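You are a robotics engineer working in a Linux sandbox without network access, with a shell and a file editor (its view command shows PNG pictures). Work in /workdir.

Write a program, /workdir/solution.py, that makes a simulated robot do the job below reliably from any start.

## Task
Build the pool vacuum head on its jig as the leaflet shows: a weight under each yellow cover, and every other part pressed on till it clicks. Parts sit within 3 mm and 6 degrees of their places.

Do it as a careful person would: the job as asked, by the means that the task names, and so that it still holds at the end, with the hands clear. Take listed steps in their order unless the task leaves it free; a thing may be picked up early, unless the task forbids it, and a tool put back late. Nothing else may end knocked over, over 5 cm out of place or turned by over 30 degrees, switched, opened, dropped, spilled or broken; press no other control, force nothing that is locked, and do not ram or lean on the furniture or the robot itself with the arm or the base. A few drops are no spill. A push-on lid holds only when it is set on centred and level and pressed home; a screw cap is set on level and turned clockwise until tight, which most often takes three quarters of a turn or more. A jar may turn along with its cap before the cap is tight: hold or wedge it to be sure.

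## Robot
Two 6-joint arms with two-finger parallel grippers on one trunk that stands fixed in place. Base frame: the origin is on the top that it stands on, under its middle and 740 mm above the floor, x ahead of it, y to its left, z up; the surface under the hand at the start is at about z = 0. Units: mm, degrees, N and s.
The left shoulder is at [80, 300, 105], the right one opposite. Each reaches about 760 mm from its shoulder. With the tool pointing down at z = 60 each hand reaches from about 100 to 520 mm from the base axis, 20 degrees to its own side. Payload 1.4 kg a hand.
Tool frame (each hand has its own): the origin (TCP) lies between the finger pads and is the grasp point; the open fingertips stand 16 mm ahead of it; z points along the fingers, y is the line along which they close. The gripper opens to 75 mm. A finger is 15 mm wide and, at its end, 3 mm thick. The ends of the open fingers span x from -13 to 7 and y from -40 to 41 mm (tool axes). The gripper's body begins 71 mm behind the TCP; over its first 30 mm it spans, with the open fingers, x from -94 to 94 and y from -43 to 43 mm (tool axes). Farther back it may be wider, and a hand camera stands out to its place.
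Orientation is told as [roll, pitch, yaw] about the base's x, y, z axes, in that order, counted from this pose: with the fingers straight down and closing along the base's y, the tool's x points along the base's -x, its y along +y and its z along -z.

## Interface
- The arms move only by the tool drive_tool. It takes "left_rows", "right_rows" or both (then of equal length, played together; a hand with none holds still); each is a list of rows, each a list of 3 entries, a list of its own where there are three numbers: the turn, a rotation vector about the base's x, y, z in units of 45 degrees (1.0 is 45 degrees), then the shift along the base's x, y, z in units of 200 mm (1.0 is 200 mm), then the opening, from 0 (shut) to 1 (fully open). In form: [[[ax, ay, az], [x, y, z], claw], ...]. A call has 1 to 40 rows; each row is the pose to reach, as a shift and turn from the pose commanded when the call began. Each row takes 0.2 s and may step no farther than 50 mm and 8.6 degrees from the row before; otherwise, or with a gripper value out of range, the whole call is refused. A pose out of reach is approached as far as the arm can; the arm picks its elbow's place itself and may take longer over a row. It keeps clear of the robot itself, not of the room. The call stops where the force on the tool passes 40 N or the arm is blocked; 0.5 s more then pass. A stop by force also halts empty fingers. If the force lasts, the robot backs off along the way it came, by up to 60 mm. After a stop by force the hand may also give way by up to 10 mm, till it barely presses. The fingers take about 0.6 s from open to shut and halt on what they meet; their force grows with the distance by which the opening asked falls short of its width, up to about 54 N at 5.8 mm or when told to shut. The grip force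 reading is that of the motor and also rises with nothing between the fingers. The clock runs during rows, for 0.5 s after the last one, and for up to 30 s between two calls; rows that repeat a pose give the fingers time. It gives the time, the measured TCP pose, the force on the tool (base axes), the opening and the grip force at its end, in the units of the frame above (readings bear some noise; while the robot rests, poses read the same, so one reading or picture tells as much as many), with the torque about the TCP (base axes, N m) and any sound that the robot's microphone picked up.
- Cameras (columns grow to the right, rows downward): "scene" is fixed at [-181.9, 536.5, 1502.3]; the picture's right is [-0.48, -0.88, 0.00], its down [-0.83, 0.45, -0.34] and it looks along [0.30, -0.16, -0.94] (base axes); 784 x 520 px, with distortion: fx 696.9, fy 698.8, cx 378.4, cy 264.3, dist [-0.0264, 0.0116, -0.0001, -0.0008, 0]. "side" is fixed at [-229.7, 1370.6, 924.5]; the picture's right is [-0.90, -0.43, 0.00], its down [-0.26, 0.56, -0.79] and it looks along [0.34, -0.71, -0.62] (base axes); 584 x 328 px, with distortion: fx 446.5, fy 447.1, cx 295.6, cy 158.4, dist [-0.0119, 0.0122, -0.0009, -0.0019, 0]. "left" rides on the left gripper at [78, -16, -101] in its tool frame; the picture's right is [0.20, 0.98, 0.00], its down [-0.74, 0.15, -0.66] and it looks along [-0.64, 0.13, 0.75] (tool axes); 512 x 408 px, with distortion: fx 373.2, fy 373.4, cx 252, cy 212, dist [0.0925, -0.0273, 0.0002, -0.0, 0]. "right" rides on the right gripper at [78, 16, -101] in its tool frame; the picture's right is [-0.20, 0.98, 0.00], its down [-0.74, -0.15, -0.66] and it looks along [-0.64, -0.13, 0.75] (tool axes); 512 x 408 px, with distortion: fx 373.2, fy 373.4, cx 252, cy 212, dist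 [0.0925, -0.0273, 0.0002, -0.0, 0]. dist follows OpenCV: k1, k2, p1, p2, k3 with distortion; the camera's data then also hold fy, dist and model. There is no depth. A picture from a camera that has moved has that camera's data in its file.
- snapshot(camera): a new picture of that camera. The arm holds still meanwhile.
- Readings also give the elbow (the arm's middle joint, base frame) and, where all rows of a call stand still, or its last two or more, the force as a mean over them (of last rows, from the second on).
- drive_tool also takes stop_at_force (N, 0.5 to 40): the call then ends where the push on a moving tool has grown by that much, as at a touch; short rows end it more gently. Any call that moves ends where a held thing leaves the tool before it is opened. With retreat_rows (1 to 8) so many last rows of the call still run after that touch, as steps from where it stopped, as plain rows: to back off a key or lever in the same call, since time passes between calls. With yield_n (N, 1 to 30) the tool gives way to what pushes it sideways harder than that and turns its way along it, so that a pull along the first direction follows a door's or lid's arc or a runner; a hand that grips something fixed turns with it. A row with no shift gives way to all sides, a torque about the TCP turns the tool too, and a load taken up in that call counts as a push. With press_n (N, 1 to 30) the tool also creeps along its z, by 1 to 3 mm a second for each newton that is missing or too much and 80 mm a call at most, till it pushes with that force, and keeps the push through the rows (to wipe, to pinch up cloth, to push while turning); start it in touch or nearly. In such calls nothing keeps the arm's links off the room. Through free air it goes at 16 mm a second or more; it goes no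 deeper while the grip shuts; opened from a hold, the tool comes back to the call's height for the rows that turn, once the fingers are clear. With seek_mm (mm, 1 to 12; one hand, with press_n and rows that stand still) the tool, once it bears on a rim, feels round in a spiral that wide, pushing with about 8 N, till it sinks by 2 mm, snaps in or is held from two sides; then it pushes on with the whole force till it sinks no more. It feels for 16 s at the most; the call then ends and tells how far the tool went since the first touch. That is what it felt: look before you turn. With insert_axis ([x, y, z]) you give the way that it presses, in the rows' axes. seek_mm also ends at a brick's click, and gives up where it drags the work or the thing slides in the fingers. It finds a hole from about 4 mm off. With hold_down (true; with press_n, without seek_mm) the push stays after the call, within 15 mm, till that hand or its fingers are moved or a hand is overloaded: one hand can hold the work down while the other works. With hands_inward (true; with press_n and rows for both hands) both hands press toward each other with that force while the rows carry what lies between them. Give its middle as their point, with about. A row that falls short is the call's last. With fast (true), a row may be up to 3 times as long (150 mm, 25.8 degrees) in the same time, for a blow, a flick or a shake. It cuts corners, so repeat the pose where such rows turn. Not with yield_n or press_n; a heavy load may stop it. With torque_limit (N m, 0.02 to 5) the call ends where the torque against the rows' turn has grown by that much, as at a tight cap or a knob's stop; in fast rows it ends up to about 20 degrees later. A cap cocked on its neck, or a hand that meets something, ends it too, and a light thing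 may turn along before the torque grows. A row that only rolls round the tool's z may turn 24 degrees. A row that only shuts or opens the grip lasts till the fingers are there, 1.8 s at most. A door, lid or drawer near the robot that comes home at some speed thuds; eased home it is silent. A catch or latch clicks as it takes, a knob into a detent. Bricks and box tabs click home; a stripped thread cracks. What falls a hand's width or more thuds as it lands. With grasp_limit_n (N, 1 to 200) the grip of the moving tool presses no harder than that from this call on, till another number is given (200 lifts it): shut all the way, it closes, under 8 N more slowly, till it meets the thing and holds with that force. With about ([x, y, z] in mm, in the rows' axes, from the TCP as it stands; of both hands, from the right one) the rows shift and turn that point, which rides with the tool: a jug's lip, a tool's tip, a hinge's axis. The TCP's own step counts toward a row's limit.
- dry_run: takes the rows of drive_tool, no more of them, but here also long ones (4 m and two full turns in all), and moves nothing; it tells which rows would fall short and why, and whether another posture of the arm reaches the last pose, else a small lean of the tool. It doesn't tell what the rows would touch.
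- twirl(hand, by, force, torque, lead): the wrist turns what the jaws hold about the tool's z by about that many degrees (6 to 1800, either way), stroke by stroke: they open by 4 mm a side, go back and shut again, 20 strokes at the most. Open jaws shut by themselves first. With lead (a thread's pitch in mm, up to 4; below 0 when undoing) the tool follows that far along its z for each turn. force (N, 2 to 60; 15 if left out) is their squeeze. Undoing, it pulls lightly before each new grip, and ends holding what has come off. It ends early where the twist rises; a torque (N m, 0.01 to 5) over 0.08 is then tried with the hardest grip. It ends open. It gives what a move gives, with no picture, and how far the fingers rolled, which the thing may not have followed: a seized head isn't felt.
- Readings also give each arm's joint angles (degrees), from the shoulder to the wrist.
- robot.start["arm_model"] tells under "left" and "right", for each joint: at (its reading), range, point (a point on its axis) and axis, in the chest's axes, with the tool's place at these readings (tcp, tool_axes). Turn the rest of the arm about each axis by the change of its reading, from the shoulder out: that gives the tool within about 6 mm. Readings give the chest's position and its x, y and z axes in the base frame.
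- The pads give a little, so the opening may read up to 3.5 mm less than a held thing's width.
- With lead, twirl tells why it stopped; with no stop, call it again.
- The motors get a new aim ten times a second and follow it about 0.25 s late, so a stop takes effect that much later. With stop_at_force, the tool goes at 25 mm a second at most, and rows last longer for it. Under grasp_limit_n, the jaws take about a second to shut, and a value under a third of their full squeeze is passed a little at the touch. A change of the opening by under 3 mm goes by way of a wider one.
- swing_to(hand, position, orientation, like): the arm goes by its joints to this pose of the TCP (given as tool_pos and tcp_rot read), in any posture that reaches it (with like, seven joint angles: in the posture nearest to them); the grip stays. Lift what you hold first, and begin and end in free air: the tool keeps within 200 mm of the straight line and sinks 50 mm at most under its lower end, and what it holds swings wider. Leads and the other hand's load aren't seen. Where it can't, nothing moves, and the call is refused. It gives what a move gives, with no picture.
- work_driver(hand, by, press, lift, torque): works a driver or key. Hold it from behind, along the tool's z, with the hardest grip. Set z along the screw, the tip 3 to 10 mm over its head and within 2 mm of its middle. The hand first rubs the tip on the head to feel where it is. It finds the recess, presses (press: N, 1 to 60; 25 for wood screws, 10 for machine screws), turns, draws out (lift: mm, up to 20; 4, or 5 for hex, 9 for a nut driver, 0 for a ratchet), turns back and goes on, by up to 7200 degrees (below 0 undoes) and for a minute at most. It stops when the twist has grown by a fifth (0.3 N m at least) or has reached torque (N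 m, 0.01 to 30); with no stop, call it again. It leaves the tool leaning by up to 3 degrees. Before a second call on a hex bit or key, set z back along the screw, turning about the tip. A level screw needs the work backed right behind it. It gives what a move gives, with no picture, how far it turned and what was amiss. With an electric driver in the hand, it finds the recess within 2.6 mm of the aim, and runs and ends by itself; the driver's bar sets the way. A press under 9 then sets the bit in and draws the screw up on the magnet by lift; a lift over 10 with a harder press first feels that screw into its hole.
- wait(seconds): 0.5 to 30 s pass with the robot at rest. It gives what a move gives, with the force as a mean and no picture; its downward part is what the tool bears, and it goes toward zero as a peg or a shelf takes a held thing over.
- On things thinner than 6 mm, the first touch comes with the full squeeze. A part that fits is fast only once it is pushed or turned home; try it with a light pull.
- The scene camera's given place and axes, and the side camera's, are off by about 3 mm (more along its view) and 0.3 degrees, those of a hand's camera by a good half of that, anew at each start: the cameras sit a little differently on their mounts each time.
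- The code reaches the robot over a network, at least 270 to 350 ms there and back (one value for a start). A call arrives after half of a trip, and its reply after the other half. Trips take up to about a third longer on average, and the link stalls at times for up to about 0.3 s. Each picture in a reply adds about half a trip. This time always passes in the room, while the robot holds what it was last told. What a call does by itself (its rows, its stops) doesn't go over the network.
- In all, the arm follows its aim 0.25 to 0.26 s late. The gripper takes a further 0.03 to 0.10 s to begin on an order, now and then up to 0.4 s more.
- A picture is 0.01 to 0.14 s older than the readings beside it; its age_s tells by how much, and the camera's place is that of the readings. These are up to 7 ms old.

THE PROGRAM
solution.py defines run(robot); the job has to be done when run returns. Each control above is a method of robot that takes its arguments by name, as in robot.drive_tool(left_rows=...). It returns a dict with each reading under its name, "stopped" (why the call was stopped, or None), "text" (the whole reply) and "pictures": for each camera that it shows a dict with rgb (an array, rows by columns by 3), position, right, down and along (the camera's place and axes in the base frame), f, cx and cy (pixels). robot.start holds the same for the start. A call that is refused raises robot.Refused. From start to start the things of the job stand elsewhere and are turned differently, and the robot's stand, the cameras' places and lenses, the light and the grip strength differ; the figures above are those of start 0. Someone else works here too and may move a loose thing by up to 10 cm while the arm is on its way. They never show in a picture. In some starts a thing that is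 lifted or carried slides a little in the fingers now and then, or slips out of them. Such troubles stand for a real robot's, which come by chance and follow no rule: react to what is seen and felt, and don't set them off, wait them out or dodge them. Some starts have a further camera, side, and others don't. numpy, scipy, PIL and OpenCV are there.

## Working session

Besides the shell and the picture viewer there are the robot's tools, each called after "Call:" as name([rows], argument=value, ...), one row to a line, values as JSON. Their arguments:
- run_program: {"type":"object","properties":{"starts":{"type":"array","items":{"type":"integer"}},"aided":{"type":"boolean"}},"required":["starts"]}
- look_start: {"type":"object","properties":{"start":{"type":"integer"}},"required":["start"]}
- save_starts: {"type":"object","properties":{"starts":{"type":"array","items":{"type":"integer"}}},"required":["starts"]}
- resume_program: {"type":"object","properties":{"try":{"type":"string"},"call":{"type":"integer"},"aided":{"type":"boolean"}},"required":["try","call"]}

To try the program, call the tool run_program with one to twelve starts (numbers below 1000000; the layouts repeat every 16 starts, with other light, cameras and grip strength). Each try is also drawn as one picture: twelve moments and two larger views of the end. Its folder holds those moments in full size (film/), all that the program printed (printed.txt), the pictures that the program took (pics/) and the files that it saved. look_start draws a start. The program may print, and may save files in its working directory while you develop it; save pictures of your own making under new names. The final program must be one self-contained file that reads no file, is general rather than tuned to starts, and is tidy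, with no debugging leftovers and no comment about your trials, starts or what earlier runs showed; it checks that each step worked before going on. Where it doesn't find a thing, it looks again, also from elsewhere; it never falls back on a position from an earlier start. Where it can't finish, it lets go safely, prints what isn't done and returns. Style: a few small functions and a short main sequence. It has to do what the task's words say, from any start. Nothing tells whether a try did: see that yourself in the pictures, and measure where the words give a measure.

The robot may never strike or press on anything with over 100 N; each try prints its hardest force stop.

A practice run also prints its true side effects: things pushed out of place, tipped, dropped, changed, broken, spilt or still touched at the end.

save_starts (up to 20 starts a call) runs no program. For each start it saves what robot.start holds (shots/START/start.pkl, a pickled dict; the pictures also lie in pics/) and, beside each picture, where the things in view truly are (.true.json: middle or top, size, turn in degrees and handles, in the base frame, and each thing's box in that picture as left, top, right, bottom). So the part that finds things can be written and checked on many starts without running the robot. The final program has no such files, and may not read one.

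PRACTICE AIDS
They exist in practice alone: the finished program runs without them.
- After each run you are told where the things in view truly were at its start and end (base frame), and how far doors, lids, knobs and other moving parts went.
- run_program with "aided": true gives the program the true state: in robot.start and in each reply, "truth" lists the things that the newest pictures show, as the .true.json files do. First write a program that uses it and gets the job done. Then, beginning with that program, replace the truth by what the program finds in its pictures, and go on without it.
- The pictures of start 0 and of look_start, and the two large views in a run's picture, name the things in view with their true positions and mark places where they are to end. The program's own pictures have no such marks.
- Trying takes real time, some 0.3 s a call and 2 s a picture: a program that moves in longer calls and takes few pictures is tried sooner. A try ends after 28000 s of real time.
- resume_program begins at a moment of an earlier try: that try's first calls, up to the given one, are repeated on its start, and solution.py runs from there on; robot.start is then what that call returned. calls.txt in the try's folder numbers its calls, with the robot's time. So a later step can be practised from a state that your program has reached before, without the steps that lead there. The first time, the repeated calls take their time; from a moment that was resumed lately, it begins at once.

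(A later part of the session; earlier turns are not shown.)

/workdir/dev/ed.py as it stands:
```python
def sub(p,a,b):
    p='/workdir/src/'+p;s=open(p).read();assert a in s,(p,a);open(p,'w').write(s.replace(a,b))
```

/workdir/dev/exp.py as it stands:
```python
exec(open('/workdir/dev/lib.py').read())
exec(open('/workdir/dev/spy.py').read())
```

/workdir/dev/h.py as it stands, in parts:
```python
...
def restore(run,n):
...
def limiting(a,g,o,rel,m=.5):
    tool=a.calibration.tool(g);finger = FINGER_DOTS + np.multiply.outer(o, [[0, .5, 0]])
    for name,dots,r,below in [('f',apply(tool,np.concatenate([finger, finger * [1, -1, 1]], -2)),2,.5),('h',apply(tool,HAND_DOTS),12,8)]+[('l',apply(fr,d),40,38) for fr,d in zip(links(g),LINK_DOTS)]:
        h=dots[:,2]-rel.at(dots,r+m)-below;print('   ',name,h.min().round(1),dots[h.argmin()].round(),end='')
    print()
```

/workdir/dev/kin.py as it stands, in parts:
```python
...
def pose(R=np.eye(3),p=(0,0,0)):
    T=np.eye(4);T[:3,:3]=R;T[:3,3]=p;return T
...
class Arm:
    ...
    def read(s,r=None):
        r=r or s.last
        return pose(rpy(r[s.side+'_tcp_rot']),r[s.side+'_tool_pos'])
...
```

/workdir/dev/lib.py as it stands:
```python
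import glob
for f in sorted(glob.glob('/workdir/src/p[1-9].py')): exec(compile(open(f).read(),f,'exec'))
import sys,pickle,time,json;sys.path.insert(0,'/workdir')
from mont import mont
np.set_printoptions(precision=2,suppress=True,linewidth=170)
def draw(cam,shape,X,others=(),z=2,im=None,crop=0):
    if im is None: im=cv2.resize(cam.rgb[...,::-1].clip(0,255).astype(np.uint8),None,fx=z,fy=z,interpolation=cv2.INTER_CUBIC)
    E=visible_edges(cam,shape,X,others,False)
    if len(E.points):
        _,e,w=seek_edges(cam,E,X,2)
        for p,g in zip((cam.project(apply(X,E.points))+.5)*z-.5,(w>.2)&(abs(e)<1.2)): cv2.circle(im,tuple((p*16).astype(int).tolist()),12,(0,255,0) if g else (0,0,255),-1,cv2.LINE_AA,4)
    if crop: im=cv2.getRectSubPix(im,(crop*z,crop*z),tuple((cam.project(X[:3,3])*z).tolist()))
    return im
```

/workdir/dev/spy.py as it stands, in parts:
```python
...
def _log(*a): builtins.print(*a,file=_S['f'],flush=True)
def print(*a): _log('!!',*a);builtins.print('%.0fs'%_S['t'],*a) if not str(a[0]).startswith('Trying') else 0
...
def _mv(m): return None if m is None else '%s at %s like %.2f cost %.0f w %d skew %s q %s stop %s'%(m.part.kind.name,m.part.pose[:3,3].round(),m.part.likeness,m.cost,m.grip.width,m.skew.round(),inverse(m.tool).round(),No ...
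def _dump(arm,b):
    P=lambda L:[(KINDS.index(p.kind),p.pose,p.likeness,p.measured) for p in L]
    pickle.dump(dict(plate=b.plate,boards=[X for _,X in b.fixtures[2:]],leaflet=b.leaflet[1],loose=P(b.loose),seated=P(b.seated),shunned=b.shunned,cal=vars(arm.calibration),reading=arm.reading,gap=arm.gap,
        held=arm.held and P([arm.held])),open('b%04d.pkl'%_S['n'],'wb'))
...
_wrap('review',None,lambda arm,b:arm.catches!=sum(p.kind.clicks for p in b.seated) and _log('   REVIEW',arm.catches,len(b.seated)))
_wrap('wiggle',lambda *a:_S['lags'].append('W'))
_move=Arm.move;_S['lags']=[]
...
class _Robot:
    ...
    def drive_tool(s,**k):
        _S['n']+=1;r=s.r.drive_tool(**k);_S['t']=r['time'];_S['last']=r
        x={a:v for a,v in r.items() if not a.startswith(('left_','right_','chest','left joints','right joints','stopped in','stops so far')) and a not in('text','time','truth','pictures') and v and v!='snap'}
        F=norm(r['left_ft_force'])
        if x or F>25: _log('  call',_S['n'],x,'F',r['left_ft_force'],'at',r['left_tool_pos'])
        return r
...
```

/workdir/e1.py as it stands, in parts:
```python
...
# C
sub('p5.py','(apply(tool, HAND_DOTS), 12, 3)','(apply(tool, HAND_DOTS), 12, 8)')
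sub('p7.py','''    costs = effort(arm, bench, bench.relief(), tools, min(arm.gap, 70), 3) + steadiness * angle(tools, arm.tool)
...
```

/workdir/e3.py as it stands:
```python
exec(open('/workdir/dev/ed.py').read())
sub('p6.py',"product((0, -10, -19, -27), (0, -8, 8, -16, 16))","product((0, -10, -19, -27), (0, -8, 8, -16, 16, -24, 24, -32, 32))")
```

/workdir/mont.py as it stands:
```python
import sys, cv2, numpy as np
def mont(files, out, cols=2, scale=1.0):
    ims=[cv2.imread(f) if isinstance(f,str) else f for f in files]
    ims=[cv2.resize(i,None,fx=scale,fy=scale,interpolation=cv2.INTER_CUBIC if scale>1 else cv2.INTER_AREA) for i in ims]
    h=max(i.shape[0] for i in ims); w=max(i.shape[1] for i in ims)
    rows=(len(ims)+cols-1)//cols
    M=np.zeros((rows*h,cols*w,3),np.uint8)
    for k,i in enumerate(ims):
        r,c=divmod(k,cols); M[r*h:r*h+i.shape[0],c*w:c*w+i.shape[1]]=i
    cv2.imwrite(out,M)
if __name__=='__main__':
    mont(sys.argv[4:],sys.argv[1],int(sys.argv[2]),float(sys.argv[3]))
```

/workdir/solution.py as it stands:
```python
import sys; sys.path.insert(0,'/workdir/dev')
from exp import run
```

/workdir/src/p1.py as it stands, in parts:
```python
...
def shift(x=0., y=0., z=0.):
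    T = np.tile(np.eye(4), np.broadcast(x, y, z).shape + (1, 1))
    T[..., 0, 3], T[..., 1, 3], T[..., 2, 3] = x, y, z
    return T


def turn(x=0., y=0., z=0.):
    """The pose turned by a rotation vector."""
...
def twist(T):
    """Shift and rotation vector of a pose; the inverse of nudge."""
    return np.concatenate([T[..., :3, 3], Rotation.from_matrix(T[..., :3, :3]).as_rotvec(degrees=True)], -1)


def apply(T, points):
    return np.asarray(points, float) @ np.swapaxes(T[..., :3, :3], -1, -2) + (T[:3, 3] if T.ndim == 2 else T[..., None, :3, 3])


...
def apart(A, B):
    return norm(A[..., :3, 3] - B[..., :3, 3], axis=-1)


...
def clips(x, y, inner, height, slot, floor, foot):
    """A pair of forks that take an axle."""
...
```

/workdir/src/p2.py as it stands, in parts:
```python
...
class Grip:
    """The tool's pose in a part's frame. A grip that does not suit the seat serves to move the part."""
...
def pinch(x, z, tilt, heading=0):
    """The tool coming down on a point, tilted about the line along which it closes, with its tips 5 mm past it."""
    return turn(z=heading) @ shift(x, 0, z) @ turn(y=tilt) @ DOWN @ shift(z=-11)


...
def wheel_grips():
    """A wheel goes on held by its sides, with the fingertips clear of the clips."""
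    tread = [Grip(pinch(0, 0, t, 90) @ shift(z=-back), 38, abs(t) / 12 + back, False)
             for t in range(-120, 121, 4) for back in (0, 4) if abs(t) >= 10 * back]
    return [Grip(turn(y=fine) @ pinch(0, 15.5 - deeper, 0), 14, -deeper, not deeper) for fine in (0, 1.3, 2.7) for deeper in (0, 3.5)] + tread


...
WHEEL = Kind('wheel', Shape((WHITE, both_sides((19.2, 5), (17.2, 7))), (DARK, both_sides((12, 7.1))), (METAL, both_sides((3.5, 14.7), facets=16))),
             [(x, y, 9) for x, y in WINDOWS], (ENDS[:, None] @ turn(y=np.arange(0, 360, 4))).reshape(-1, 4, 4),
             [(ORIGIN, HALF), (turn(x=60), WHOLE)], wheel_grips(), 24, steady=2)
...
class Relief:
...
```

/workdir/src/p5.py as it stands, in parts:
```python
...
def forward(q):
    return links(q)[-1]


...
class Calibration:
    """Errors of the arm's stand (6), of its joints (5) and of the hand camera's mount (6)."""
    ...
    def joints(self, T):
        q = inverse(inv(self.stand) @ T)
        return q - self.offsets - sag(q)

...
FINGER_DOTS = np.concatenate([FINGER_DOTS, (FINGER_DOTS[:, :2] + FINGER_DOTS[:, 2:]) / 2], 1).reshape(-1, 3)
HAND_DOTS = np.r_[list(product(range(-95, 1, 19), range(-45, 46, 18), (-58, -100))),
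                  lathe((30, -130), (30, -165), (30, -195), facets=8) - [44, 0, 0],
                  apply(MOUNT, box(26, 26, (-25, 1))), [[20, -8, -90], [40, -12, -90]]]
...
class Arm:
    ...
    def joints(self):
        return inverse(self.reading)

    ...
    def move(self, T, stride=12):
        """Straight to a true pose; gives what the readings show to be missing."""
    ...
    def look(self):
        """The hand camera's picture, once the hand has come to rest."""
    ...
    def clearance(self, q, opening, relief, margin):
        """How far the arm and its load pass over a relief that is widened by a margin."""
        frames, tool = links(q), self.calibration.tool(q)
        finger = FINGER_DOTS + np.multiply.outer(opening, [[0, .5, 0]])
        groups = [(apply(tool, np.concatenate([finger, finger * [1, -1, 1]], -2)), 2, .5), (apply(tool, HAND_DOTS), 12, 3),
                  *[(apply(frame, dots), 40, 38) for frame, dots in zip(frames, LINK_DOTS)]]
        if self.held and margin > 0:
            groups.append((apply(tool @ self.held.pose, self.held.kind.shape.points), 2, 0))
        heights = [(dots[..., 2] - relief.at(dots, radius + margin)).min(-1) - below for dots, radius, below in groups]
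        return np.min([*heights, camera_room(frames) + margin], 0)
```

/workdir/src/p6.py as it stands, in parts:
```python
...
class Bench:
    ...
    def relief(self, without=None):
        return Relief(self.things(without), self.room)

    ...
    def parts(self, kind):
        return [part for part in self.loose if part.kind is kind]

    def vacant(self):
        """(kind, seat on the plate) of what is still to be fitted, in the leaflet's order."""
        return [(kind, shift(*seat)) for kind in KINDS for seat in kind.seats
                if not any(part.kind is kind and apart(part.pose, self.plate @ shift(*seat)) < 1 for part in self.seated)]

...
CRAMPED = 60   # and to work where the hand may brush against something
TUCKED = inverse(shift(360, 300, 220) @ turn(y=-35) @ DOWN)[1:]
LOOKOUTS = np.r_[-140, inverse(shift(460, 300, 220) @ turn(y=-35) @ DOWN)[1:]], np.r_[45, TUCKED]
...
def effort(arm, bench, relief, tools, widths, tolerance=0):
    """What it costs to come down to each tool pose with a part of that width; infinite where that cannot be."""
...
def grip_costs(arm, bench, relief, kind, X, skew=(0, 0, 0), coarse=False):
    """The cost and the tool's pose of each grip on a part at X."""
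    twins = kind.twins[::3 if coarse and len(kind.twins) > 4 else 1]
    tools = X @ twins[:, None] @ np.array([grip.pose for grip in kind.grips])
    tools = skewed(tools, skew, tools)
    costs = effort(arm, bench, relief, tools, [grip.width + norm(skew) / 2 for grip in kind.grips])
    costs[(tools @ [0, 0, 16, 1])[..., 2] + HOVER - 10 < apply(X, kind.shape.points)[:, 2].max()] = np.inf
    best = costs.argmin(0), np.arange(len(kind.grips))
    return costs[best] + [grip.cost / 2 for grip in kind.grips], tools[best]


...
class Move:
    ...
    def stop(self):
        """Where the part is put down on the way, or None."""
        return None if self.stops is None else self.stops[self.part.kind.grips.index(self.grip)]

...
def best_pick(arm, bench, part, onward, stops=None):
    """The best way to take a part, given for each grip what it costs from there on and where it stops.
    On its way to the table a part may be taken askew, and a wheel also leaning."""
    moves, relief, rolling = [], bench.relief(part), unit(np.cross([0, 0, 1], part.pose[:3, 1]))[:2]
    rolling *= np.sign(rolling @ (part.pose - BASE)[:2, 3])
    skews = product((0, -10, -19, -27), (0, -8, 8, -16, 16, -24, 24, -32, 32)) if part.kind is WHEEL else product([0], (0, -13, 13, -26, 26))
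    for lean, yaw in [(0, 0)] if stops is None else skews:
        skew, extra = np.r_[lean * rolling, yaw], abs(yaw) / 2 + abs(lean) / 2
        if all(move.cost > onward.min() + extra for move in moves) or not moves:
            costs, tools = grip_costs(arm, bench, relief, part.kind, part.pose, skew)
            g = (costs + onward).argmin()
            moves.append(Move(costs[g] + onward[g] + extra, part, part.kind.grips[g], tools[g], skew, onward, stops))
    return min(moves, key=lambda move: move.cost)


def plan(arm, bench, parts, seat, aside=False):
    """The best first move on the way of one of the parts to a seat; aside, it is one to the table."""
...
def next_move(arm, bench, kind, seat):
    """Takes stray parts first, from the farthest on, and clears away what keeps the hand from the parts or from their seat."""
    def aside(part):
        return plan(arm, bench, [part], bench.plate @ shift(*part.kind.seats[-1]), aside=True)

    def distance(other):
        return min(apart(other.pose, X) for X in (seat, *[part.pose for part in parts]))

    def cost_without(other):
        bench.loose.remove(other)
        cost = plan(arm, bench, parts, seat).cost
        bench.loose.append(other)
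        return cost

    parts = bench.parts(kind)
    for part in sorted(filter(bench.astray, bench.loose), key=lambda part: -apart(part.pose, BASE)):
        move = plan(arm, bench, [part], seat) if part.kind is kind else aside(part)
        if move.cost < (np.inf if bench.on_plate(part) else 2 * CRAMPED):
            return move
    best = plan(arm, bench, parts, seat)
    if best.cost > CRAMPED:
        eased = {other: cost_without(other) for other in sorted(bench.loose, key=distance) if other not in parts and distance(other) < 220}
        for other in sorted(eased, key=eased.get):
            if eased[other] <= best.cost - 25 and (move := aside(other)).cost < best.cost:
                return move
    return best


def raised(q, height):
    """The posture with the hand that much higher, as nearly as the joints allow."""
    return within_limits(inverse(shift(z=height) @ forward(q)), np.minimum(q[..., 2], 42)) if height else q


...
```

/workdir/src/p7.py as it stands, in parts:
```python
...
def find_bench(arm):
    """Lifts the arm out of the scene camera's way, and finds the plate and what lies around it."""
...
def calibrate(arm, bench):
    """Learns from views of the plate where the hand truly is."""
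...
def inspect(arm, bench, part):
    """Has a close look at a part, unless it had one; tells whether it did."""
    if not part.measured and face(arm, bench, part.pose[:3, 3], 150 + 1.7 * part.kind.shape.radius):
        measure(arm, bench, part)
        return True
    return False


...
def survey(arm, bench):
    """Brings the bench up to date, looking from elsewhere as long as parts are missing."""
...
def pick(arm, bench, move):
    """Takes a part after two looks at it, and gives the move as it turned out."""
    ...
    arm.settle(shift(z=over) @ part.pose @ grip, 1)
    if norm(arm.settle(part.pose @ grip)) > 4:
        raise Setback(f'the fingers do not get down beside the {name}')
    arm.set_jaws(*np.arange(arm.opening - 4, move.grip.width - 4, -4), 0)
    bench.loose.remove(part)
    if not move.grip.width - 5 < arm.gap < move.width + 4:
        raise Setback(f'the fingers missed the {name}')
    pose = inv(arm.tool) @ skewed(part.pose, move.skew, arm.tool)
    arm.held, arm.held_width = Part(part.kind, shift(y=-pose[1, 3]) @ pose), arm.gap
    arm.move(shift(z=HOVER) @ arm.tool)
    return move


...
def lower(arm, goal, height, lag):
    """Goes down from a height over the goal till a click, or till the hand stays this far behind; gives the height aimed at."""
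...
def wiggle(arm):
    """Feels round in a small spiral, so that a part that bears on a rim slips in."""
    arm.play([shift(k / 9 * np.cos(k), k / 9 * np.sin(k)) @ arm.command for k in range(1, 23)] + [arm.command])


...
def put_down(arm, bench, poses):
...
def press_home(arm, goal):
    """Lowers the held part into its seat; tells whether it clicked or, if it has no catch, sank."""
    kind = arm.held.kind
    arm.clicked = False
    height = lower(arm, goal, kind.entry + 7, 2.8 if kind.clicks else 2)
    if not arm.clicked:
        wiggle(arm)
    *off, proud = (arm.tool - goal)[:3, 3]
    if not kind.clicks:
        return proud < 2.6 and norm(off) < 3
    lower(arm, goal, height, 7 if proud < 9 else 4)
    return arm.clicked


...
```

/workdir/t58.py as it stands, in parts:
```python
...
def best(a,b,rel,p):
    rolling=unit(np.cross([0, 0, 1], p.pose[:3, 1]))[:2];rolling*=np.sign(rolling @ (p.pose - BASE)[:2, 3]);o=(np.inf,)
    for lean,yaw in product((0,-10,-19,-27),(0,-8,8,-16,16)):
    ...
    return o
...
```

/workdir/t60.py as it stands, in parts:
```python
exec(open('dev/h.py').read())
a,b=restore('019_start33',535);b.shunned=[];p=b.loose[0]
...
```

```bash
cd /workdir; cat > e4.py <<'E'
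exec(open('/workdir/dev/ed.py').read())
sub('p7.py','''    """Lowers the held part into its seat; tells whether it clicked or, if it has no catch, sank."""
    kind = arm.held.kind
    arm.clicked = False
    height = lower(arm, goal, kind.entry + 7, 2.8 if kind.clicks else 2)
    if not arm.clicked:
        wiggle(arm)
    *off, proud = (arm.tool - goal)[:3, 3]
''','''    """Lowers the held part into its seat, rim by rim; tells whether it clicked or, if it has no catch, sank."""
    kind = arm.held.kind
    arm.clicked, height = False, kind.entry + 7
    for _ in range(3):
        height = lower(arm, goal, height, 2.8 if kind.clicks else 2)
        if not arm.clicked:
            wiggle(arm)
        *off, proud = (arm.tool - goal)[:3, 3]
        if arm.clicked or proud < 9 or proud > height + 2:
            break
''')
sub('p6.py','eased[other] <= best.cost - 25','eased[other] < best.cost - 25')
E
python e4.py
sed -i "s/and v and v!='snap'}/and v and (v!='snap' or not _S.get('press'))}/; s/^_wrap('wiggle'/_wrap('press_home',lambda *a:_S.update(press=0),lambda *a:_S.update(press=1))\n_wrap('wiggle'/" dev/spy.py
echo "024_start49 606" > dev/res.txt; cat > dev/res_extra.py <<'E'
part=max(bench.parts(WHEEL),key=lambda p:apart(p.pose,BASE))
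m=plan(arm,bench,[part],bench.plate@bench.vacant()[0][1]);_log(_mv(m),WHEEL.grips.index(m.grip),(inv(part.pose)@m.tool).round(2))
_sj=arm.set_jaws
def sj(*o,arm=arm,_sj=_sj):
    arm.look()
    for x in (42,36,30): _sj(x,x);arm.look();_log('gap',arm.gap)
    _sj(0,0);arm.look();_log('gap',arm.gap)
arm.set_jaws=sj
try: pick(arm,bench,m)
except Setback as e: _log(e);arm.move(shift(z=20)@arm.tool);arm.look();_log(arm.gap);arm.move(shift(z=40)@arm.tool);arm.look();_log(arm.gap)
E
printf "import sys; sys.path.insert(0,'/workdir/dev')\nfrom res import run\n" > solution.py
```

```text
(no output)
```

Call:
resume_program(try="024_start49", call=606)

```text
start 49: the program ran to its end; ended at 1089 s after 15 calls; force stops 0; side effects: none; picture: runs/025_start49/film.png
truly, at the start (base frame, mm): steel weight middle [345.0, 104.0, 7.0], turned -78.0 degrees; steel weight middle [444.0, 87.0, 7.0], turned 134.0 degrees; steel weight middle [593.0, -37.0, 7.0], turned -98.0 degrees; steel weight middle [207.0, 47.0, 7.0], turned 53.0 degrees; vacuum wheel middle [625.0, 711.0, 18.0], turned 72.0 degrees; vacuum wheel middle [360.0, 683.0, 27.0], turned 105.0 degrees; vacuum wheel middle [490.0, 818.0, 18.0], turned -71.0 degrees; vacuum wheel middle [372.0, 584.0, 18.0], turned 158.0 degrees; vacuum wheel middle [213.0, 610.0, 18.0], turned -125.0 degrees; vacuum wheel middle [641.0, 647.0, 18.0], turned -1.0 degrees; vacuum wheel middle [391.0, 826.0, 18.0], turned 148.0 degrees; vacuum wheel middle [478.0, 477.0, 18.0], turned -104.0 degrees; weight cover middle [364.0, -46.0, 9.0], turned -28.0 degrees; weight cover middle [470.0, 190.0, 9.0], turned -93.0 degrees; weight cover middle [469.0, 317.0, 9.0], turned 167.0 degrees; weight cover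 middle [451.0, -43.0, 9.0], turned -91.0 degrees
truly, at the end (base frame, mm): steel weight middle [314.0, 276.0, 32.0], turned -90.0 degrees; steel weight middle [443.0, 150.0, 7.0], turned -158.0 degrees; steel weight middle [501.0, -80.0, 7.0], turned -96.0 degrees; steel weight middle [314.0, 214.0, 32.0], turned 90.0 degrees; vacuum wheel middle [625.0, 711.0, 18.0], turned 72.0 degrees; vacuum wheel middle [360.0, 683.0, 27.0], turned 105.0 degrees; vacuum wheel middle [490.0, 818.0, 18.0], turned -71.0 degrees; vacuum wheel middle [372.0, 584.0, 18.0], turned 158.0 degrees; vacuum wheel middle [213.0, 610.0, 18.0], turned -125.0 degrees; vacuum wheel middle [641.0, 647.0, 18.0], turned -1.0 degrees; vacuum wheel middle [391.0, 826.0, 18.0], turned 148.0 degrees; vacuum wheel middle [461.0, 475.0, 18.0], turned -106.0 degrees; weight cover middle [364.0, -46.0, 9.0], turned -28.0 degrees; weight cover middle [462.0, 219.0, 9.0], turned -112.0 degrees; weight cover middle [469.0, 317.0, 9.0], turned 167.0 degrees; weight cover middle [432.0, -46.0, 9.0], turned -100.0 degrees
```

```bash
cd /workdir; cat dev/exp.py; cat > dev/exp2.py <<'E'
exec(open('/workdir/dev/lib.py').read())
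exec(open('/workdir/dev/spy.py').read())
def _run(robot):
    arm=Arm(robot);bench=find_bench(arm);calibrate(arm,bench);survey(arm,bench)
    h=bench.parts(HANDLE)[0]
    m=pick(arm,bench,plan(arm,bench,[h],bench.plate@shift(*HANDLE.seats[0]),aside=True));put_down(arm,bench,[m.stop])
    survey(arm,bench)
    part=max(bench.parts(WHEEL),key=lambda p:apart(p.pose,BASE));inspect(arm,bench,part)
    part=min(bench.parts(WHEEL),key=lambda p:apart(p.pose,shift(641,647)));inspect(arm,bench,part)
    _dump(arm,bench);_log('dump',_S['n'])
E
printf "import sys; sys.path.insert(0,'/workdir/dev')\nfrom exp2 import run\n" > solution.py
```

```text
exec(open('/workdir/dev/lib.py').read())
exec(open('/workdir/dev/spy.py').read())
```

Call:
run_program(starts=[49])

```text
start 49: the program ran to its end; ended at 147 s after 52 calls; force stops 0; side effects: none; picture: runs/026_start49/film.png
truly, at the start (base frame, mm): steel weight middle [345.0, 104.0, 7.0], turned -78.0 degrees; steel weight middle [444.0, 87.0, 7.0], turned 134.0 degrees; steel weight middle [593.0, -37.0, 7.0], turned -98.0 degrees; steel weight middle [207.0, 47.0, 7.0], turned 53.0 degrees; vacuum wheel middle [625.0, 711.0, 18.0], turned 72.0 degrees; vacuum wheel middle [360.0, 683.0, 27.0], turned 105.0 degrees; vacuum wheel middle [490.0, 818.0, 18.0], turned -71.0 degrees; vacuum wheel middle [372.0, 584.0, 18.0], turned 158.0 degrees; vacuum wheel middle [213.0, 610.0, 18.0], turned -125.0 degrees; vacuum wheel middle [641.0, 647.0, 18.0], turned -1.0 degrees; vacuum wheel middle [391.0, 826.0, 18.0], turned 148.0 degrees; vacuum wheel middle [478.0, 477.0, 18.0], turned -104.0 degrees; weight cover middle [364.0, -46.0, 9.0], turned -28.0 degrees; weight cover middle [470.0,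 190.0, 9.0], turned -93.0 degrees; weight cover middle [469.0, 317.0, 9.0], turned 167.0 degrees; weight cover middle [451.0, -43.0, 9.0], turned -91.0 degrees
truly, at the end (base frame, mm): steel weight middle [345.0, 104.0, 7.0], turned -78.0 degrees; steel weight middle [444.0, 87.0, 7.0], turned 134.0 degrees; steel weight middle [593.0, -37.0, 7.0], turned -98.0 degrees; steel weight middle [207.0, 47.0, 7.0], turned 53.0 degrees; vacuum wheel middle [625.0, 711.0, 18.0], turned 72.0 degrees; vacuum wheel middle [360.0, 683.0, 27.0], turned 105.0 degrees; vacuum wheel middle [490.0, 818.0, 18.0], turned -71.0 degrees; vacuum wheel middle [372.0, 584.0, 18.0], turned 158.0 degrees; vacuum wheel middle [213.0, 610.0, 18.0], turned -125.0 degrees; vacuum wheel middle [641.0, 647.0, 18.0], turned -1.0 degrees; vacuum wheel middle [391.0, 826.0, 18.0], turned 148.0 degrees; vacuum wheel middle [478.0, 477.0, 18.0], turned -104.0 degrees; weight cover middle [364.0, -46.0, 9.0], turned -28.0 degrees; weight cover middle [470.0, 190.0, 9.0], turned -93.0 degrees; weight cover middle [469.0, 317.0, 9.0], turned 167.0 degrees; weight cover middle [451.0, -43.0, 9.0], turned -91.0 degrees
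```

```bash
cd /workdir; tail -12 runs/026_start49/out.txt | cut -c1-200; tail -2 runs/026_start49/calls.txt
```

```text
 picked handle at [514. 611.  69.] like 0.72 cost 34 w 28 skew [0. 0. 0.] q [-34.  35.  64.  41.  91.   2.] stop (array([ 66., 635.,  68.]), array([0., 0., 1.])) gap 28.0
  #32 held (0.79 0.80) 0.79/2 [-0.   0.1 -0.4] [-0.2  0.  -0. ]
 put down lags -1.0 -0.1 -0.5 -0.1 0.4 0.6 1.7 3.1 1.9 0.1
  #47 m_han 0.80/12 [ 0.6  0.4 -0.5] [-0.1  0.5  0.3]
   inspected handle [ 67. 639.  69.] q [ -88.    2.   86.   82.   91. -108.]
132s cpu 50 call 47 survey [0, 0, 0, 0, 0] seated 0
  #50 m_whe 0.80/4 [ 2.8 -2.3 -2.3] [-4.6  1.3  2.2]
   inspected wheel [622. 706.  17.] q [-43.  47.  69.  16.  75. 107.]
  #52 m_whe 0.87/4 [ 0.5  0.2 -2. ] [ 0.4  4.8 -5.9]
   inspected wheel [637. 644.  17.] q [-47.  46.  64.  30.  48.  97.]
dump 52
real 05:20:30 05:22:29
51 146.2 s drive_tool
52 146.6 s snapshot
```

```bash
cd /workdir; cat > e5.py <<'E'
exec(open('/workdir/dev/ed.py').read())
sub('p6.py',"""    skews = product((0, -10, -19, -27), (0, -8, 8, -16, 16, -24, 24, -32, 32)) if part.kind is WHEEL else product([0], (0, -13, 13, -26, 26))
    for lean, yaw in [(0, 0)] if stops is None else skews:
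""","""    for lean, yaw in [(0, 0)] if stops is None else WHEEL_SKEWS if part.kind is WHEEL else SKEWS:
""")
sub('p6.py',"""TUCKED = ""","""SKEWS = [(0, yaw) for yaw in (0, -13, 13, -26, 26)]  # lean and yaw that the closing jaws take out of a part
WHEEL_SKEWS = [*product((0, -10, -19, -27), (0, -8, 8, -16, 16)), *product([0], (-28, 28, -40, 40, -52, 52))]
TUCKED = """)
sub('p6.py',"""    best = costs.argmin(0), np.arange""","""    if kind is WHEEL and abs(skew[2]) > 20:  # the fingers have to pass over the axle to turn it that far
        costs[apply(tools, FINGER[0])[..., 2].min(-1) < X[2, 3] + 5] = np.inf
    best = costs.argmin(0), np.arange""")
sub('p2.py',"""    return [Grip(turn(y=fine) @ pinch(0, 15.5 - deeper, 0), 14, -deeper, not deeper) for fine in (0, 1.3, 2.7) for deeper in (0, 3.5)] + tread
""","""    sides = [Grip(turn(y=fine) @ pinch(0, 15.5 - deeper, 0), 14, -deeper, not deeper) for fine in (0, 1.3, 2.7) for deeper in (0, 3.5)]
    return sides + tread + [Grip(pinch(0, 14, t), 14, 0, False) for t in (-45, -35, 35, 45)]
""")
E
python e5.py; cat > t61.py <<'E'
exec(open('dev/h.py').read())
import sys
rng=np.random.default_rng(int(sys.argv[1]))
a,b=restore('026_start49',52);b.shunned=[];c0=a.calibration.stand.copy()
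W=[min(b.parts(WHEEL),key=lambda p:apart(p.pose,shift(*xy))) for xy in ((622,706),(637,644))];b.loose=W
for trial in range(4):
    o=[]
    for p in W:
        t=time.process_time()
        m=plan(a,b,[p],b.plate@shift(*WHEEL.seats[-1]));o+=[round(m.cost) if m.cost<1e9 else 'inf',WHEEL.grips.index(m.grip)-len(WHEEL.grips),m.grip.width,m.skew.round(),a.calibration.joints(m.tool).round(),m.stop[2,1].round(1),'%.0fs |'%(time.process_time()-t)]
    print(*o,flush=True)
    e=Calibration.USUAL+rng.normal(size=17)*Calibration.SPREAD*np.r_[.3,.3,.5,.5,.5,0,np.ones(11)]
    a.calibration=Calibration(e);a.calibration.stand=c0@a.calibration.stand
E
(python t61.py 1 > v/d1.txt 2>&1 &); python t61.py 2; sleep 8; cat v/d1.txt
```

```text
Traceback (most recent call last):
  File "/workdir/t61.py", line 10, in <module>
    m=plan(a,b,[p],b.plate@shift(*WHEEL.seats[-1]));o+=[round(m.cost) if m.cost<1e9 else 'inf',WHEEL.grips.index(m.grip)-len(WHEEL.grips),m.grip.width,m.skew.round(),a.calibration.joints(m.tool).round(),m.stop[2,1].round(1),'%.0fs |'%(time.process_time()-t)]
                                                                                                                                                                                                           ~~~~~~^^^^^
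TypeError: 'NoneType' object is not subscriptableTraceback (most recent call last):
  File "/workdir/t61.py", line 10, in <module>
    m=plan(a,b,[p],b.plate@shift(*WHEEL.seats[-1]));o+=[round(m.cost) if m.cost<1e9 else 'inf',WHEEL.grips.index(m.grip)-len(WHEEL.grips),m.grip.width,m.skew.round(),a.calibration.joints(m.tool).round(),m.stop[2,1].round(1),'%.0fs |'%(time.process_time()-t)]
                                                                                                                                                                                                           ~~~~~~^^^^^
TypeError: 'NoneType' object is not subscriptable
```

```bash
cd /workdir; cat > t60.py <<'E'
exec(open('dev/h.py').read())
a,b=restore('026_start49',52);b.shunned=[];p=min(b.parts(WHEEL),key=lambda p:apart(p.pose,shift(622,706)));b.loose=[p];print(p.pose[:3].round(2))
for yaw in (-52,-40,-28,28,40,52,64):
    c,t=grip_costs(a,b,Relief([]),WHEEL,p.pose,np.r_[0,0,yaw]);g=c.argmin();q=a.calibration.joints(t[g])
    if np.isfinite(c[g]):
        print(yaw,g-len(c),c[g].round(),q.round(),grip_costs(a,b,b.room,WHEEL,p.pose,np.r_[0,0,yaw])[0].min().round(),end='');limiting(a,q,14+abs(yaw)/2+8,b.room)
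E
python t60.py | cut -c1-150
```

```text
[[ -0.95  -0.31   0.02 621.57]
 [  0.31  -0.95   0.08 706.24]
 [ -0.     0.08   1.    16.9 ]]
52 -4 12.0 [-37.  68.  36.  19.  84.   4.] inf    f 20.5 [605. 731.  21.]    h -8.4 [493. 610.   8.]    l 102.8 [224. 426. 182.]    l 157.7 [470. 614.
64 -4 11.0 [-35.  67.  37.  19.  97.  11.] 12.0    f 20.2 [599. 730.  21.]    h 0.3 [516. 585.   8.]    l 104.1 [229. 418. 183.]    l 148.3 [483. 595.
```

```bash
cd /workdir; cat > t60.py <<'E'
exec(open('dev/h.py').read())
a,b=restore('026_start49',52);b.shunned=[];p=min(b.parts(WHEEL),key=lambda p:apart(p.pose,shift(622,706)));b.loose=[p]
rel=b.relief(p)
for rad,t in product((14,15.5),(-45,-30,-20,-10,0)):
  WHEEL.grips=[Grip(turn(y=f)@pinch(0,rad,t),14,0,False) for f in (0,2)];o=[]
  for yaw in (28,40,52,64,76):
    c,T=grip_costs(a,b,rel,WHEEL,p.pose,np.r_[0,0,yaw]);g=c.argmin();q=a.calibration.joints(T[g])
    o.append('%d: %.0f p%.0f J%.0f s%.0f'%(yaw,c[g],np.degrees(np.arccos(-T[g][2,2])),q[2],q[5]) if np.isfinite(c[g]) else '-')
  print(rad,t,*o,sep=' | ')
E
python t60.py | cut -c1-150
```

```text
14 | -45 | - | - | - | 64: 12 p57 J37 s11 | -
14 | -30 | - | - | - | - | -
14 | -20 | - | - | - | - | -
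14 | -10 | - | - | - | - | -
14 | 0 | - | - | - | - | -
15.5 | -45 | - | - | - | 64: 13 p57 J37 s11 | -
15.5 | -30 | - | - | - | 64: 14 p56 J36 s11 | -
15.5 | -20 | - | - | - | - | -
15.5 | -10 | - | - | - | - | -
15.5 | 0 | - | - | - | - | -
```

```bash
cd /workdir; cat > e6.py <<'E'
exec(open('/workdir/dev/ed.py').read())
sub('p6.py',"""WHEEL_SKEWS = [*product((0, -10, -19, -27), (0, -8, 8, -16, 16)), *product([0], (-28, 28, -40, 40, -52, 52))]
""","""WHEEL_SKEWS = list(product((0, -10, -19, -27), (0, -8, 8, -16, 16)))
""")
sub('p6.py',"""    if kind is WHEEL and abs(skew[2]) > 20:  # the fingers have to pass over the axle to turn it that far
        costs[apply(tools, FINGER[0])[..., 2].min(-1) < X[2, 3] + 5] = np.inf
""","")
sub('p2.py',"""    return sides + tread + [Grip(pinch(0, 14, t), 14, 0, False) for t in (-45, -35, 35, 45)]
""","""    rim_and_axle = [Grip(pinch(8.5, 0, t, 90 + side * yaw) @ shift(y=side * 3.5), 29.6, 24, False)
                    for t in range(36, 60, 3) for side in (-1, 1) for yaw in (32, 40, 48)]
    return sides + tread + rim_and_axle
""")
sub('p2.py','''"""A wheel goes on held by its sides, with the fingertips clear of the clips."""''','''"""A wheel goes on held by its sides, with the fingertips clear of the clips. Far out, it can be had by its rim and axle."""''')
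sub('p7.py',"shift(y=-pose[1, 3]) @ pose","shift(y=(inv(move.grip.pose) - pose)[1, 3]) @ pose")
E
python e6.py; cat > t62.py <<'E'
exec(open('dev/h.py').read())
for g in WHEEL.grips[-6:]:
    P=apply(inv(g.pose),np.concatenate([np.linspace(e[0],e[0],1) for e in WHEEL.shape.edges]));near=P[(P[:,2]<16)&(P[:,0]<6.5)&(P[:,0]>-1.8-(16-P[:,2])*.93)]
    print(near[near[:,1].argmin()].round(1),near[near[:,1].argmax()].round(1))
E
python t62.py; (python t61.py 1 > v/d1.txt 2>&1 &); python t61.py 2; sleep 8; cat v/d1.txt
```

```text
[  0.5 -15.3  13.8] [-0.6 14.1  8.8]
[ -0.9 -14.3  11.6] [ 0.2 15.5 10.1]
[ -0.6 -13.1  10.2] [ 1.2 16.7 11.6]
[ -0.6 -14.1   8.8] [ 2.3 15.3 12.6]
[  0.2 -15.5  10.1] [ 0.9 14.3 10.5]
[  1.2 -16.7  11.6] [-0.6 13.1 10.2]
141 -26 29.6 [-18.   6.  16.] [-36.  69.  34.  25.  80. -40.] 0.0 13s | 109 -112 38 [ -0. -10.   8.] [-32.  66.  36.  28.  79. -23.] 0.0 13s |
142 -26 29.6 [-18.   6.  16.] [-36.  68.  33.  26.  81. -44.] 0.0 16s | 110 -112 38 [ -0. -10.   8.] [-32.  65.  35.  29.  80. -27.] 0.0 18s |
142 -26 29.6 [-18.   6.  16.] [-36.  69.  33.  26.  76. -38.] 0.0 19s | 56 -112 38 [ -0. -10.   8.] [-32.  66.  35.  29.  75. -21.] 0.0 19s |
94 -27 29.6 [-26.   8.  16.] [-35.  69.  30.  30.  83. -41.] 0.0 19s | 109 -112 38 [ -0. -10.   8.] [-32.  65.  37.  30.  81. -24.] 0.0 18s |
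141 -26 29.6 [-18.   6.  16.] [-36.  69.  34.  25.  80. -40.] 0.0 14s | 109 -112 38 [ -0. -10.   8.] [-32.  66.  36.  28.  79. -23.] 0.0 13s |
77 -1 29.6 [-10.   3.   8.] [-36.  68.  32.  28.  78. -43.] 0.0 14s | 56 -112 38 [ -0. -10.   8.] [-33.  68.  31.  33.  75. -23.] 0.0 18s |
143 -26 29.6 [-18.   6.  16.] [-36.  69.  33.  30.  80. -41.] 0.0 18s | 57 -112 38 [ -0. -10.   8.] [-32.  66.  35.  33.  80. -24.] 0.0 18s |
76 -1 29.6 [-10.   3.   8.] [-36.  69.  33.  28.  81. -43.] 0.0 18s | 54 -112 38 [ -0. -10.   8.] [-33.  68.  32.  34.  78. -23.] 0.0 18s |
```

```bash
cd /workdir; cat > e7.py <<'E'
exec(open('/workdir/dev/ed.py').read())
sub('p5.py','(apply(tool, HAND_DOTS), 12, 8)','(apply(tool, HAND_DOTS), 12, 3)')
sub('p5.py','(-58, -100)','(-53, -100)')
E
python e7.py; sed -i "s/HAND_DOTS),12,8/HAND_DOTS),12,3/" dev/h.py; cat > t60.py <<'E'
exec(open('dev/h.py').read())
a,b=restore('026_start49',52);b.shunned=[];p=min(b.parts(WHEEL),key=lambda p:apart(p.pose,shift(622,706)));b.loose=[p]
rel=b.relief(p)
for yaw in (24,32,40,48,56,64):
  s,c_=np.sin(np.radians(yaw)),np.cos(np.radians(yaw));rim=np.array([19.2*s-5*c_,19.2*c_+5*s]);stub=np.array([14.7*c_-3.5*s,-14.7*s-3.5*c_]);mid=(rim+stub)/2
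  print('yaw',yaw,mid.round(1),(rim-stub).round(1))
  for side in (-1,1):
    WHEEL.grips=[Grip(pinch(mid[0],0,t,90+side*yaw)@shift(y=side*mid[1]),rim[1]-stub[1],0,False) for t in range(30,75,2)]
    c,T=grip_costs(a,b,rel,WHEEL,p.pose)
    for g in np.argsort(c)[:3]:
      q=a.calibration.joints(T[g])
      if np.isfinite(c[g]): print('  side',side,'t',30+2*g,'cost %.0f pitch %.0f yz %.2f'%(c[g],np.degrees(np.arccos(-T[g][2,2])),T[g][2,1]),q.round(),end='');limiting(a,q,38,rel)
E
python t60.py | cut -c1-150
```

```text
yaw 24 [7.6 5.2] [-8.8 28.8]
yaw 32 [8.3 4.1] [-4.7 29.7]
yaw 40 [8.8 2.9] [-0.5 30.1]
yaw 48 [9.1 1.6] [ 3.7 29.8]
yaw 56 [9.2 0.4] [ 7.8 29. ]
  side 1 t 70 cost 16 pitch 54 yz 0.43 [-37.  68.  35.  25.  75. -42.]    f 7.5 [617. 686.   8.]    h 1.0 [458. 676.  13.]    l 101.0 [225. 425. 180.]
  side 1 t 66 cost 17 pitch 54 yz 0.45 [-37.  68.  35.  25.  74. -44.]    f 7.4 [616. 687.   8.]    h 1.4 [457. 682.  13.]    l 101.0 [225. 426. 180.]
  side 1 t 74 cost 17 pitch 54 yz 0.41 [-37.  68.  34.  26.  76. -40.]    f 7.6 [617. 686.   8.]    h 0.9 [458. 671.  13.]    l 100.0 [226. 425. 179.]
yaw 64 [ 9.2 -0.9] [11.8 27.7]
```

```bash
cd /workdir; cat > t60.py <<'E'
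exec(open('dev/h.py').read())
a,b=restore('026_start49',52);b.shunned=[];p=min(b.parts(WHEEL),key=lambda p:apart(p.pose,shift(622,706)));b.loose=[p]
rel=b.relief(p);print(twist(inv(BASE)@a.calibration.stand@BASE).round(1),a.calibration.offsets.round(1),b.leaflet[1][:3,3].round())
X=shift(*p.pose[:2,3],18.5)@turn(z=72-90+180)
for yaw in (32,40,48):
  for t in (46,50,54,58):
    T=X@pinch(8.7,0,t,90-yaw)@shift(y=-3);q=a.calibration.joints(T);o=raised(q,HOVER)
    print(yaw,t,q.round(),'dev %.0f'%apart(forward(o),shift(z=HOVER)@forward(q)),effort(a,b,rel,T[None],29.6).round(),end='');limiting(a,q,38,rel)
E
python t60.py | cut -c1-130
```

```text
[-6.6 -8.7 -0.5 -0.1 -1.   0.4] [ 0.  -0.1  0.  -1.6  0.2 -2.1] [527. 342.   0.]
32 46 [ -35.   59.   64.   12.   94. -175.] dev 43 [inf]    f 13.2 [629. 687.  14.]    h -17.1 [498. 665.  -5.]    l 126.8 [175. 3
32 50 [ -35.   58.   69.    4.   94. -175.] dev 44 [inf]    f 10.0 [580. 626.  10.]    h -24.9 [500. 667. -13.]    l 128.7 [174. 3
32 54 [ -35.   58.   74.   -4.   94. -176.] dev 44 [inf]    f 4.7 [580. 626.   5.]    h -32.5 [502. 668. -21.]    l 129.1 [173. 37
32 58 [ -35.   58.   77.  -12.   94. -176.] dev 44 [inf]    f -0.4 [581. 627.   0.]    h -39.9 [504. 670. -28.]    l 128.3 [174. 3
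40 46 [-37.  59.  63.  13.  86. 178.] dev 45 [inf]    f 13.2 [603. 724.  14.]    h -17.1 [503. 668.  -5.]    l 126.5 [171. 385. 17
40 50 [-37.  58.  69.   4.  86. 178.] dev 45 [inf]    f 10.0 [529. 697.  10.]    h -24.9 [505. 669. -13.]    l 133.2 [212. 416. 21
40 54 [-37.  58.  73.  -4.  85. 178.] dev 45 [inf]    f 4.7 [529. 697.   5.]    h -32.5 [497. 685. -21.]    l 133.9 [211. 416. 213
40 58 [-38.  58.  77. -12.  85. 178.] dev 46 [inf]    f -0.4 [530. 698.   0.]    h -39.9 [500. 687. -28.]    l 132.7 [212. 417. 21
48 46 [-40.  60.  60.  16.  79. 170.] dev 40 [inf]    f 13.2 [605. 727.  14.]    h -17.1 [499. 685.  -5.]    l 125.9 [210. 425. 20
48 50 [-40.  59.  66.   7.  78. 171.] dev 41 [inf]    f 10.0 [528. 710.  10.]    h -24.9 [501. 685. -13.]    l 129.2 [208. 424. 20
48 54 [-40.  59.  70.  -1.  77. 172.] dev 41 [inf]    f 4.7 [529. 710.   5.]    h -32.5 [503. 686. -21.]    l 130.2 [208. 424. 209
48 58 [-40.  59.  74.  -9.  76. 173.] dev 42 [inf]    f -0.4 [530. 710.   0.]    h -39.9 [499. 704. -28.]    l 129.3 [208. 425. 20
```

```bash
cd /workdir; cat > e8.py <<'E'
exec(open('/workdir/dev/ed.py').read())
sub('p2.py',"""[Grip(pinch(8.5, 0, t, 90 + side * yaw) @ shift(y=side * 3.5), 29.6, 24, False)
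                    for t in range(36, 60, 3) for side in (-1, 1) for yaw in (32, 40, 48)]""","""[Grip(pinch(-8.7, 0, -t, 90 + side * yaw) @ shift(y=side * (yaw / 6.5 - 9)), 30, 16, False)
                    for t in range(38, 58, 3) for side in (-1, 1) for yaw in (30, 36, 42, 48)]""")
E
python e8.py; python t62.py; (python t61.py 1 > v/d1.txt 2>&1 &); python t61.py 2; sleep 8; cat v/d1.txt
```

```text
[ -0.6 -14.9  10.6] [-0.5 15.  11.8]
[ -1.3 -14.8  11.8] [ 0.5 15.  10.3]
[ -1.1 -14.6  14.5] [ 0.8 14.7  8.7]
[  0.  -14.9  12.9] [ 0.1 14.8  9.6]
[ -0.5 -15.   11.8] [-0.6 14.9 10.6]
[  0.5 -15.   10.3] [-1.3 14.8 11.8]
50 -8 30 [ 0. -0.  0.] [-36.  68.  37.  21.  91.  10.] 0.0 18s | 47 -126 38 [0. 0. 8.] [-33.  66.  37.  27.  74. -22.] 0.0 20s |
51 -8 30 [ 0. -0.  0.] [-36.  67.  36.  22.  92.   6.] 0.0 21s | 48 -126 38 [0. 0. 8.] [-34.  65.  36.  28.  75. -27.] 0.0 20s |
51 -8 30 [ 0. -0.  0.] [-36.  67.  36.  22.  87.  12.] 0.0 19s | 48 -126 38 [0. 0. 8.] [-33.  66.  36.  28.  70. -21.] 0.0 20s |
50 -8 30 [ 0. -0.  0.] [-36.  67.  38.  23.  93.   9.] 0.0 20s | 47 -126 38 [0. 0. 8.] [-33.  65.  37.  29.  76. -23.] 0.0 22s |
50 -8 30 [ 0. -0.  0.] [-36.  68.  37.  21.  91.  10.] 0.0 18s | 47 -126 38 [0. 0. 8.] [-33.  66.  37.  27.  74. -22.] 0.0 19s |
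49 -8 30 [ 0. -0.  0.] [-36.  66.  39.  20.  91.   8.] 0.0 21s | 45 -126 38 [0. 0. 8.] [-33.  64.  39.  26.  74. -24.] 0.0 21s |
51 -8 30 [ 0. -0.  0.] [-36.  68.  36.  26.  92.   9.] 0.0 19s | 48 -126 38 [0. 0. 8.] [-34.  66.  36.  32.  74. -24.] 0.0 20s |
48 -8 30 [ 0. -0.  0.] [-36.  66.  40.  21.  93.   8.] 0.0 20s | 45 -126 38 [0. 0. 8.] [-33.  65.  40.  27.  76. -24.] 0.0 22s |
```

```bash
cd /workdir; ls; wc -l src/*.py; cat solution.py; cat sol_stub.py
```

```text
__pycache__
a.txt
b.txt
dev
e.py
e1.py
e2.py
e3.py
e4.py
e5.py
e6.py
e7.py
e8.py
fv.py
guard2.pkl
lg.py
mont.py
pg.pkl
pics
poses.pkl
poses2.pkl
runs
shots
sol_stub.py
solution.py
src
src_bak1
src_bak2
src_bak3
src_bak4
start0
t.py
t1.py
t10.py
t11.py
t12.py
t13.py
t14.py
t15.py
t16.py
t17.py
t18.py
t19.py
t2.py
t20.py
t21.py
t22.py
t23.py
t24.py
t25.py
t26.py
t27.py
t28.py
t29.py
t3.py
t30.py
t31.py
t32.py
t33.py
t34.py
t35.py
t36.py
t37.py
t38.py
t39.py
t4.py
t40.py
t41.py
t42.py
t43.py
t44.py
t45.py
t46.py
t47.py
t48.py
t5.py
t50.py
t51.py
t52.py
t53.py
t54.py
t55.py
t56.py
t57.py
t58.py
t59.py
t6.py
t60.py
t61.py
t62.py
t7.py
t8.py
t9.py
v
  198 src/p1.py
  135 src/p2.py
  121 src/p3.py
  184 src/p4.py
  251 src/p5.py
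  269 src/p6.py
  402 src/p7.py
 1560 total
import sys; sys.path.insert(0,'/workdir/dev')
from exp2 import run
import sys; sys.path.insert(0,'/workdir/dev')
from exp import run
```

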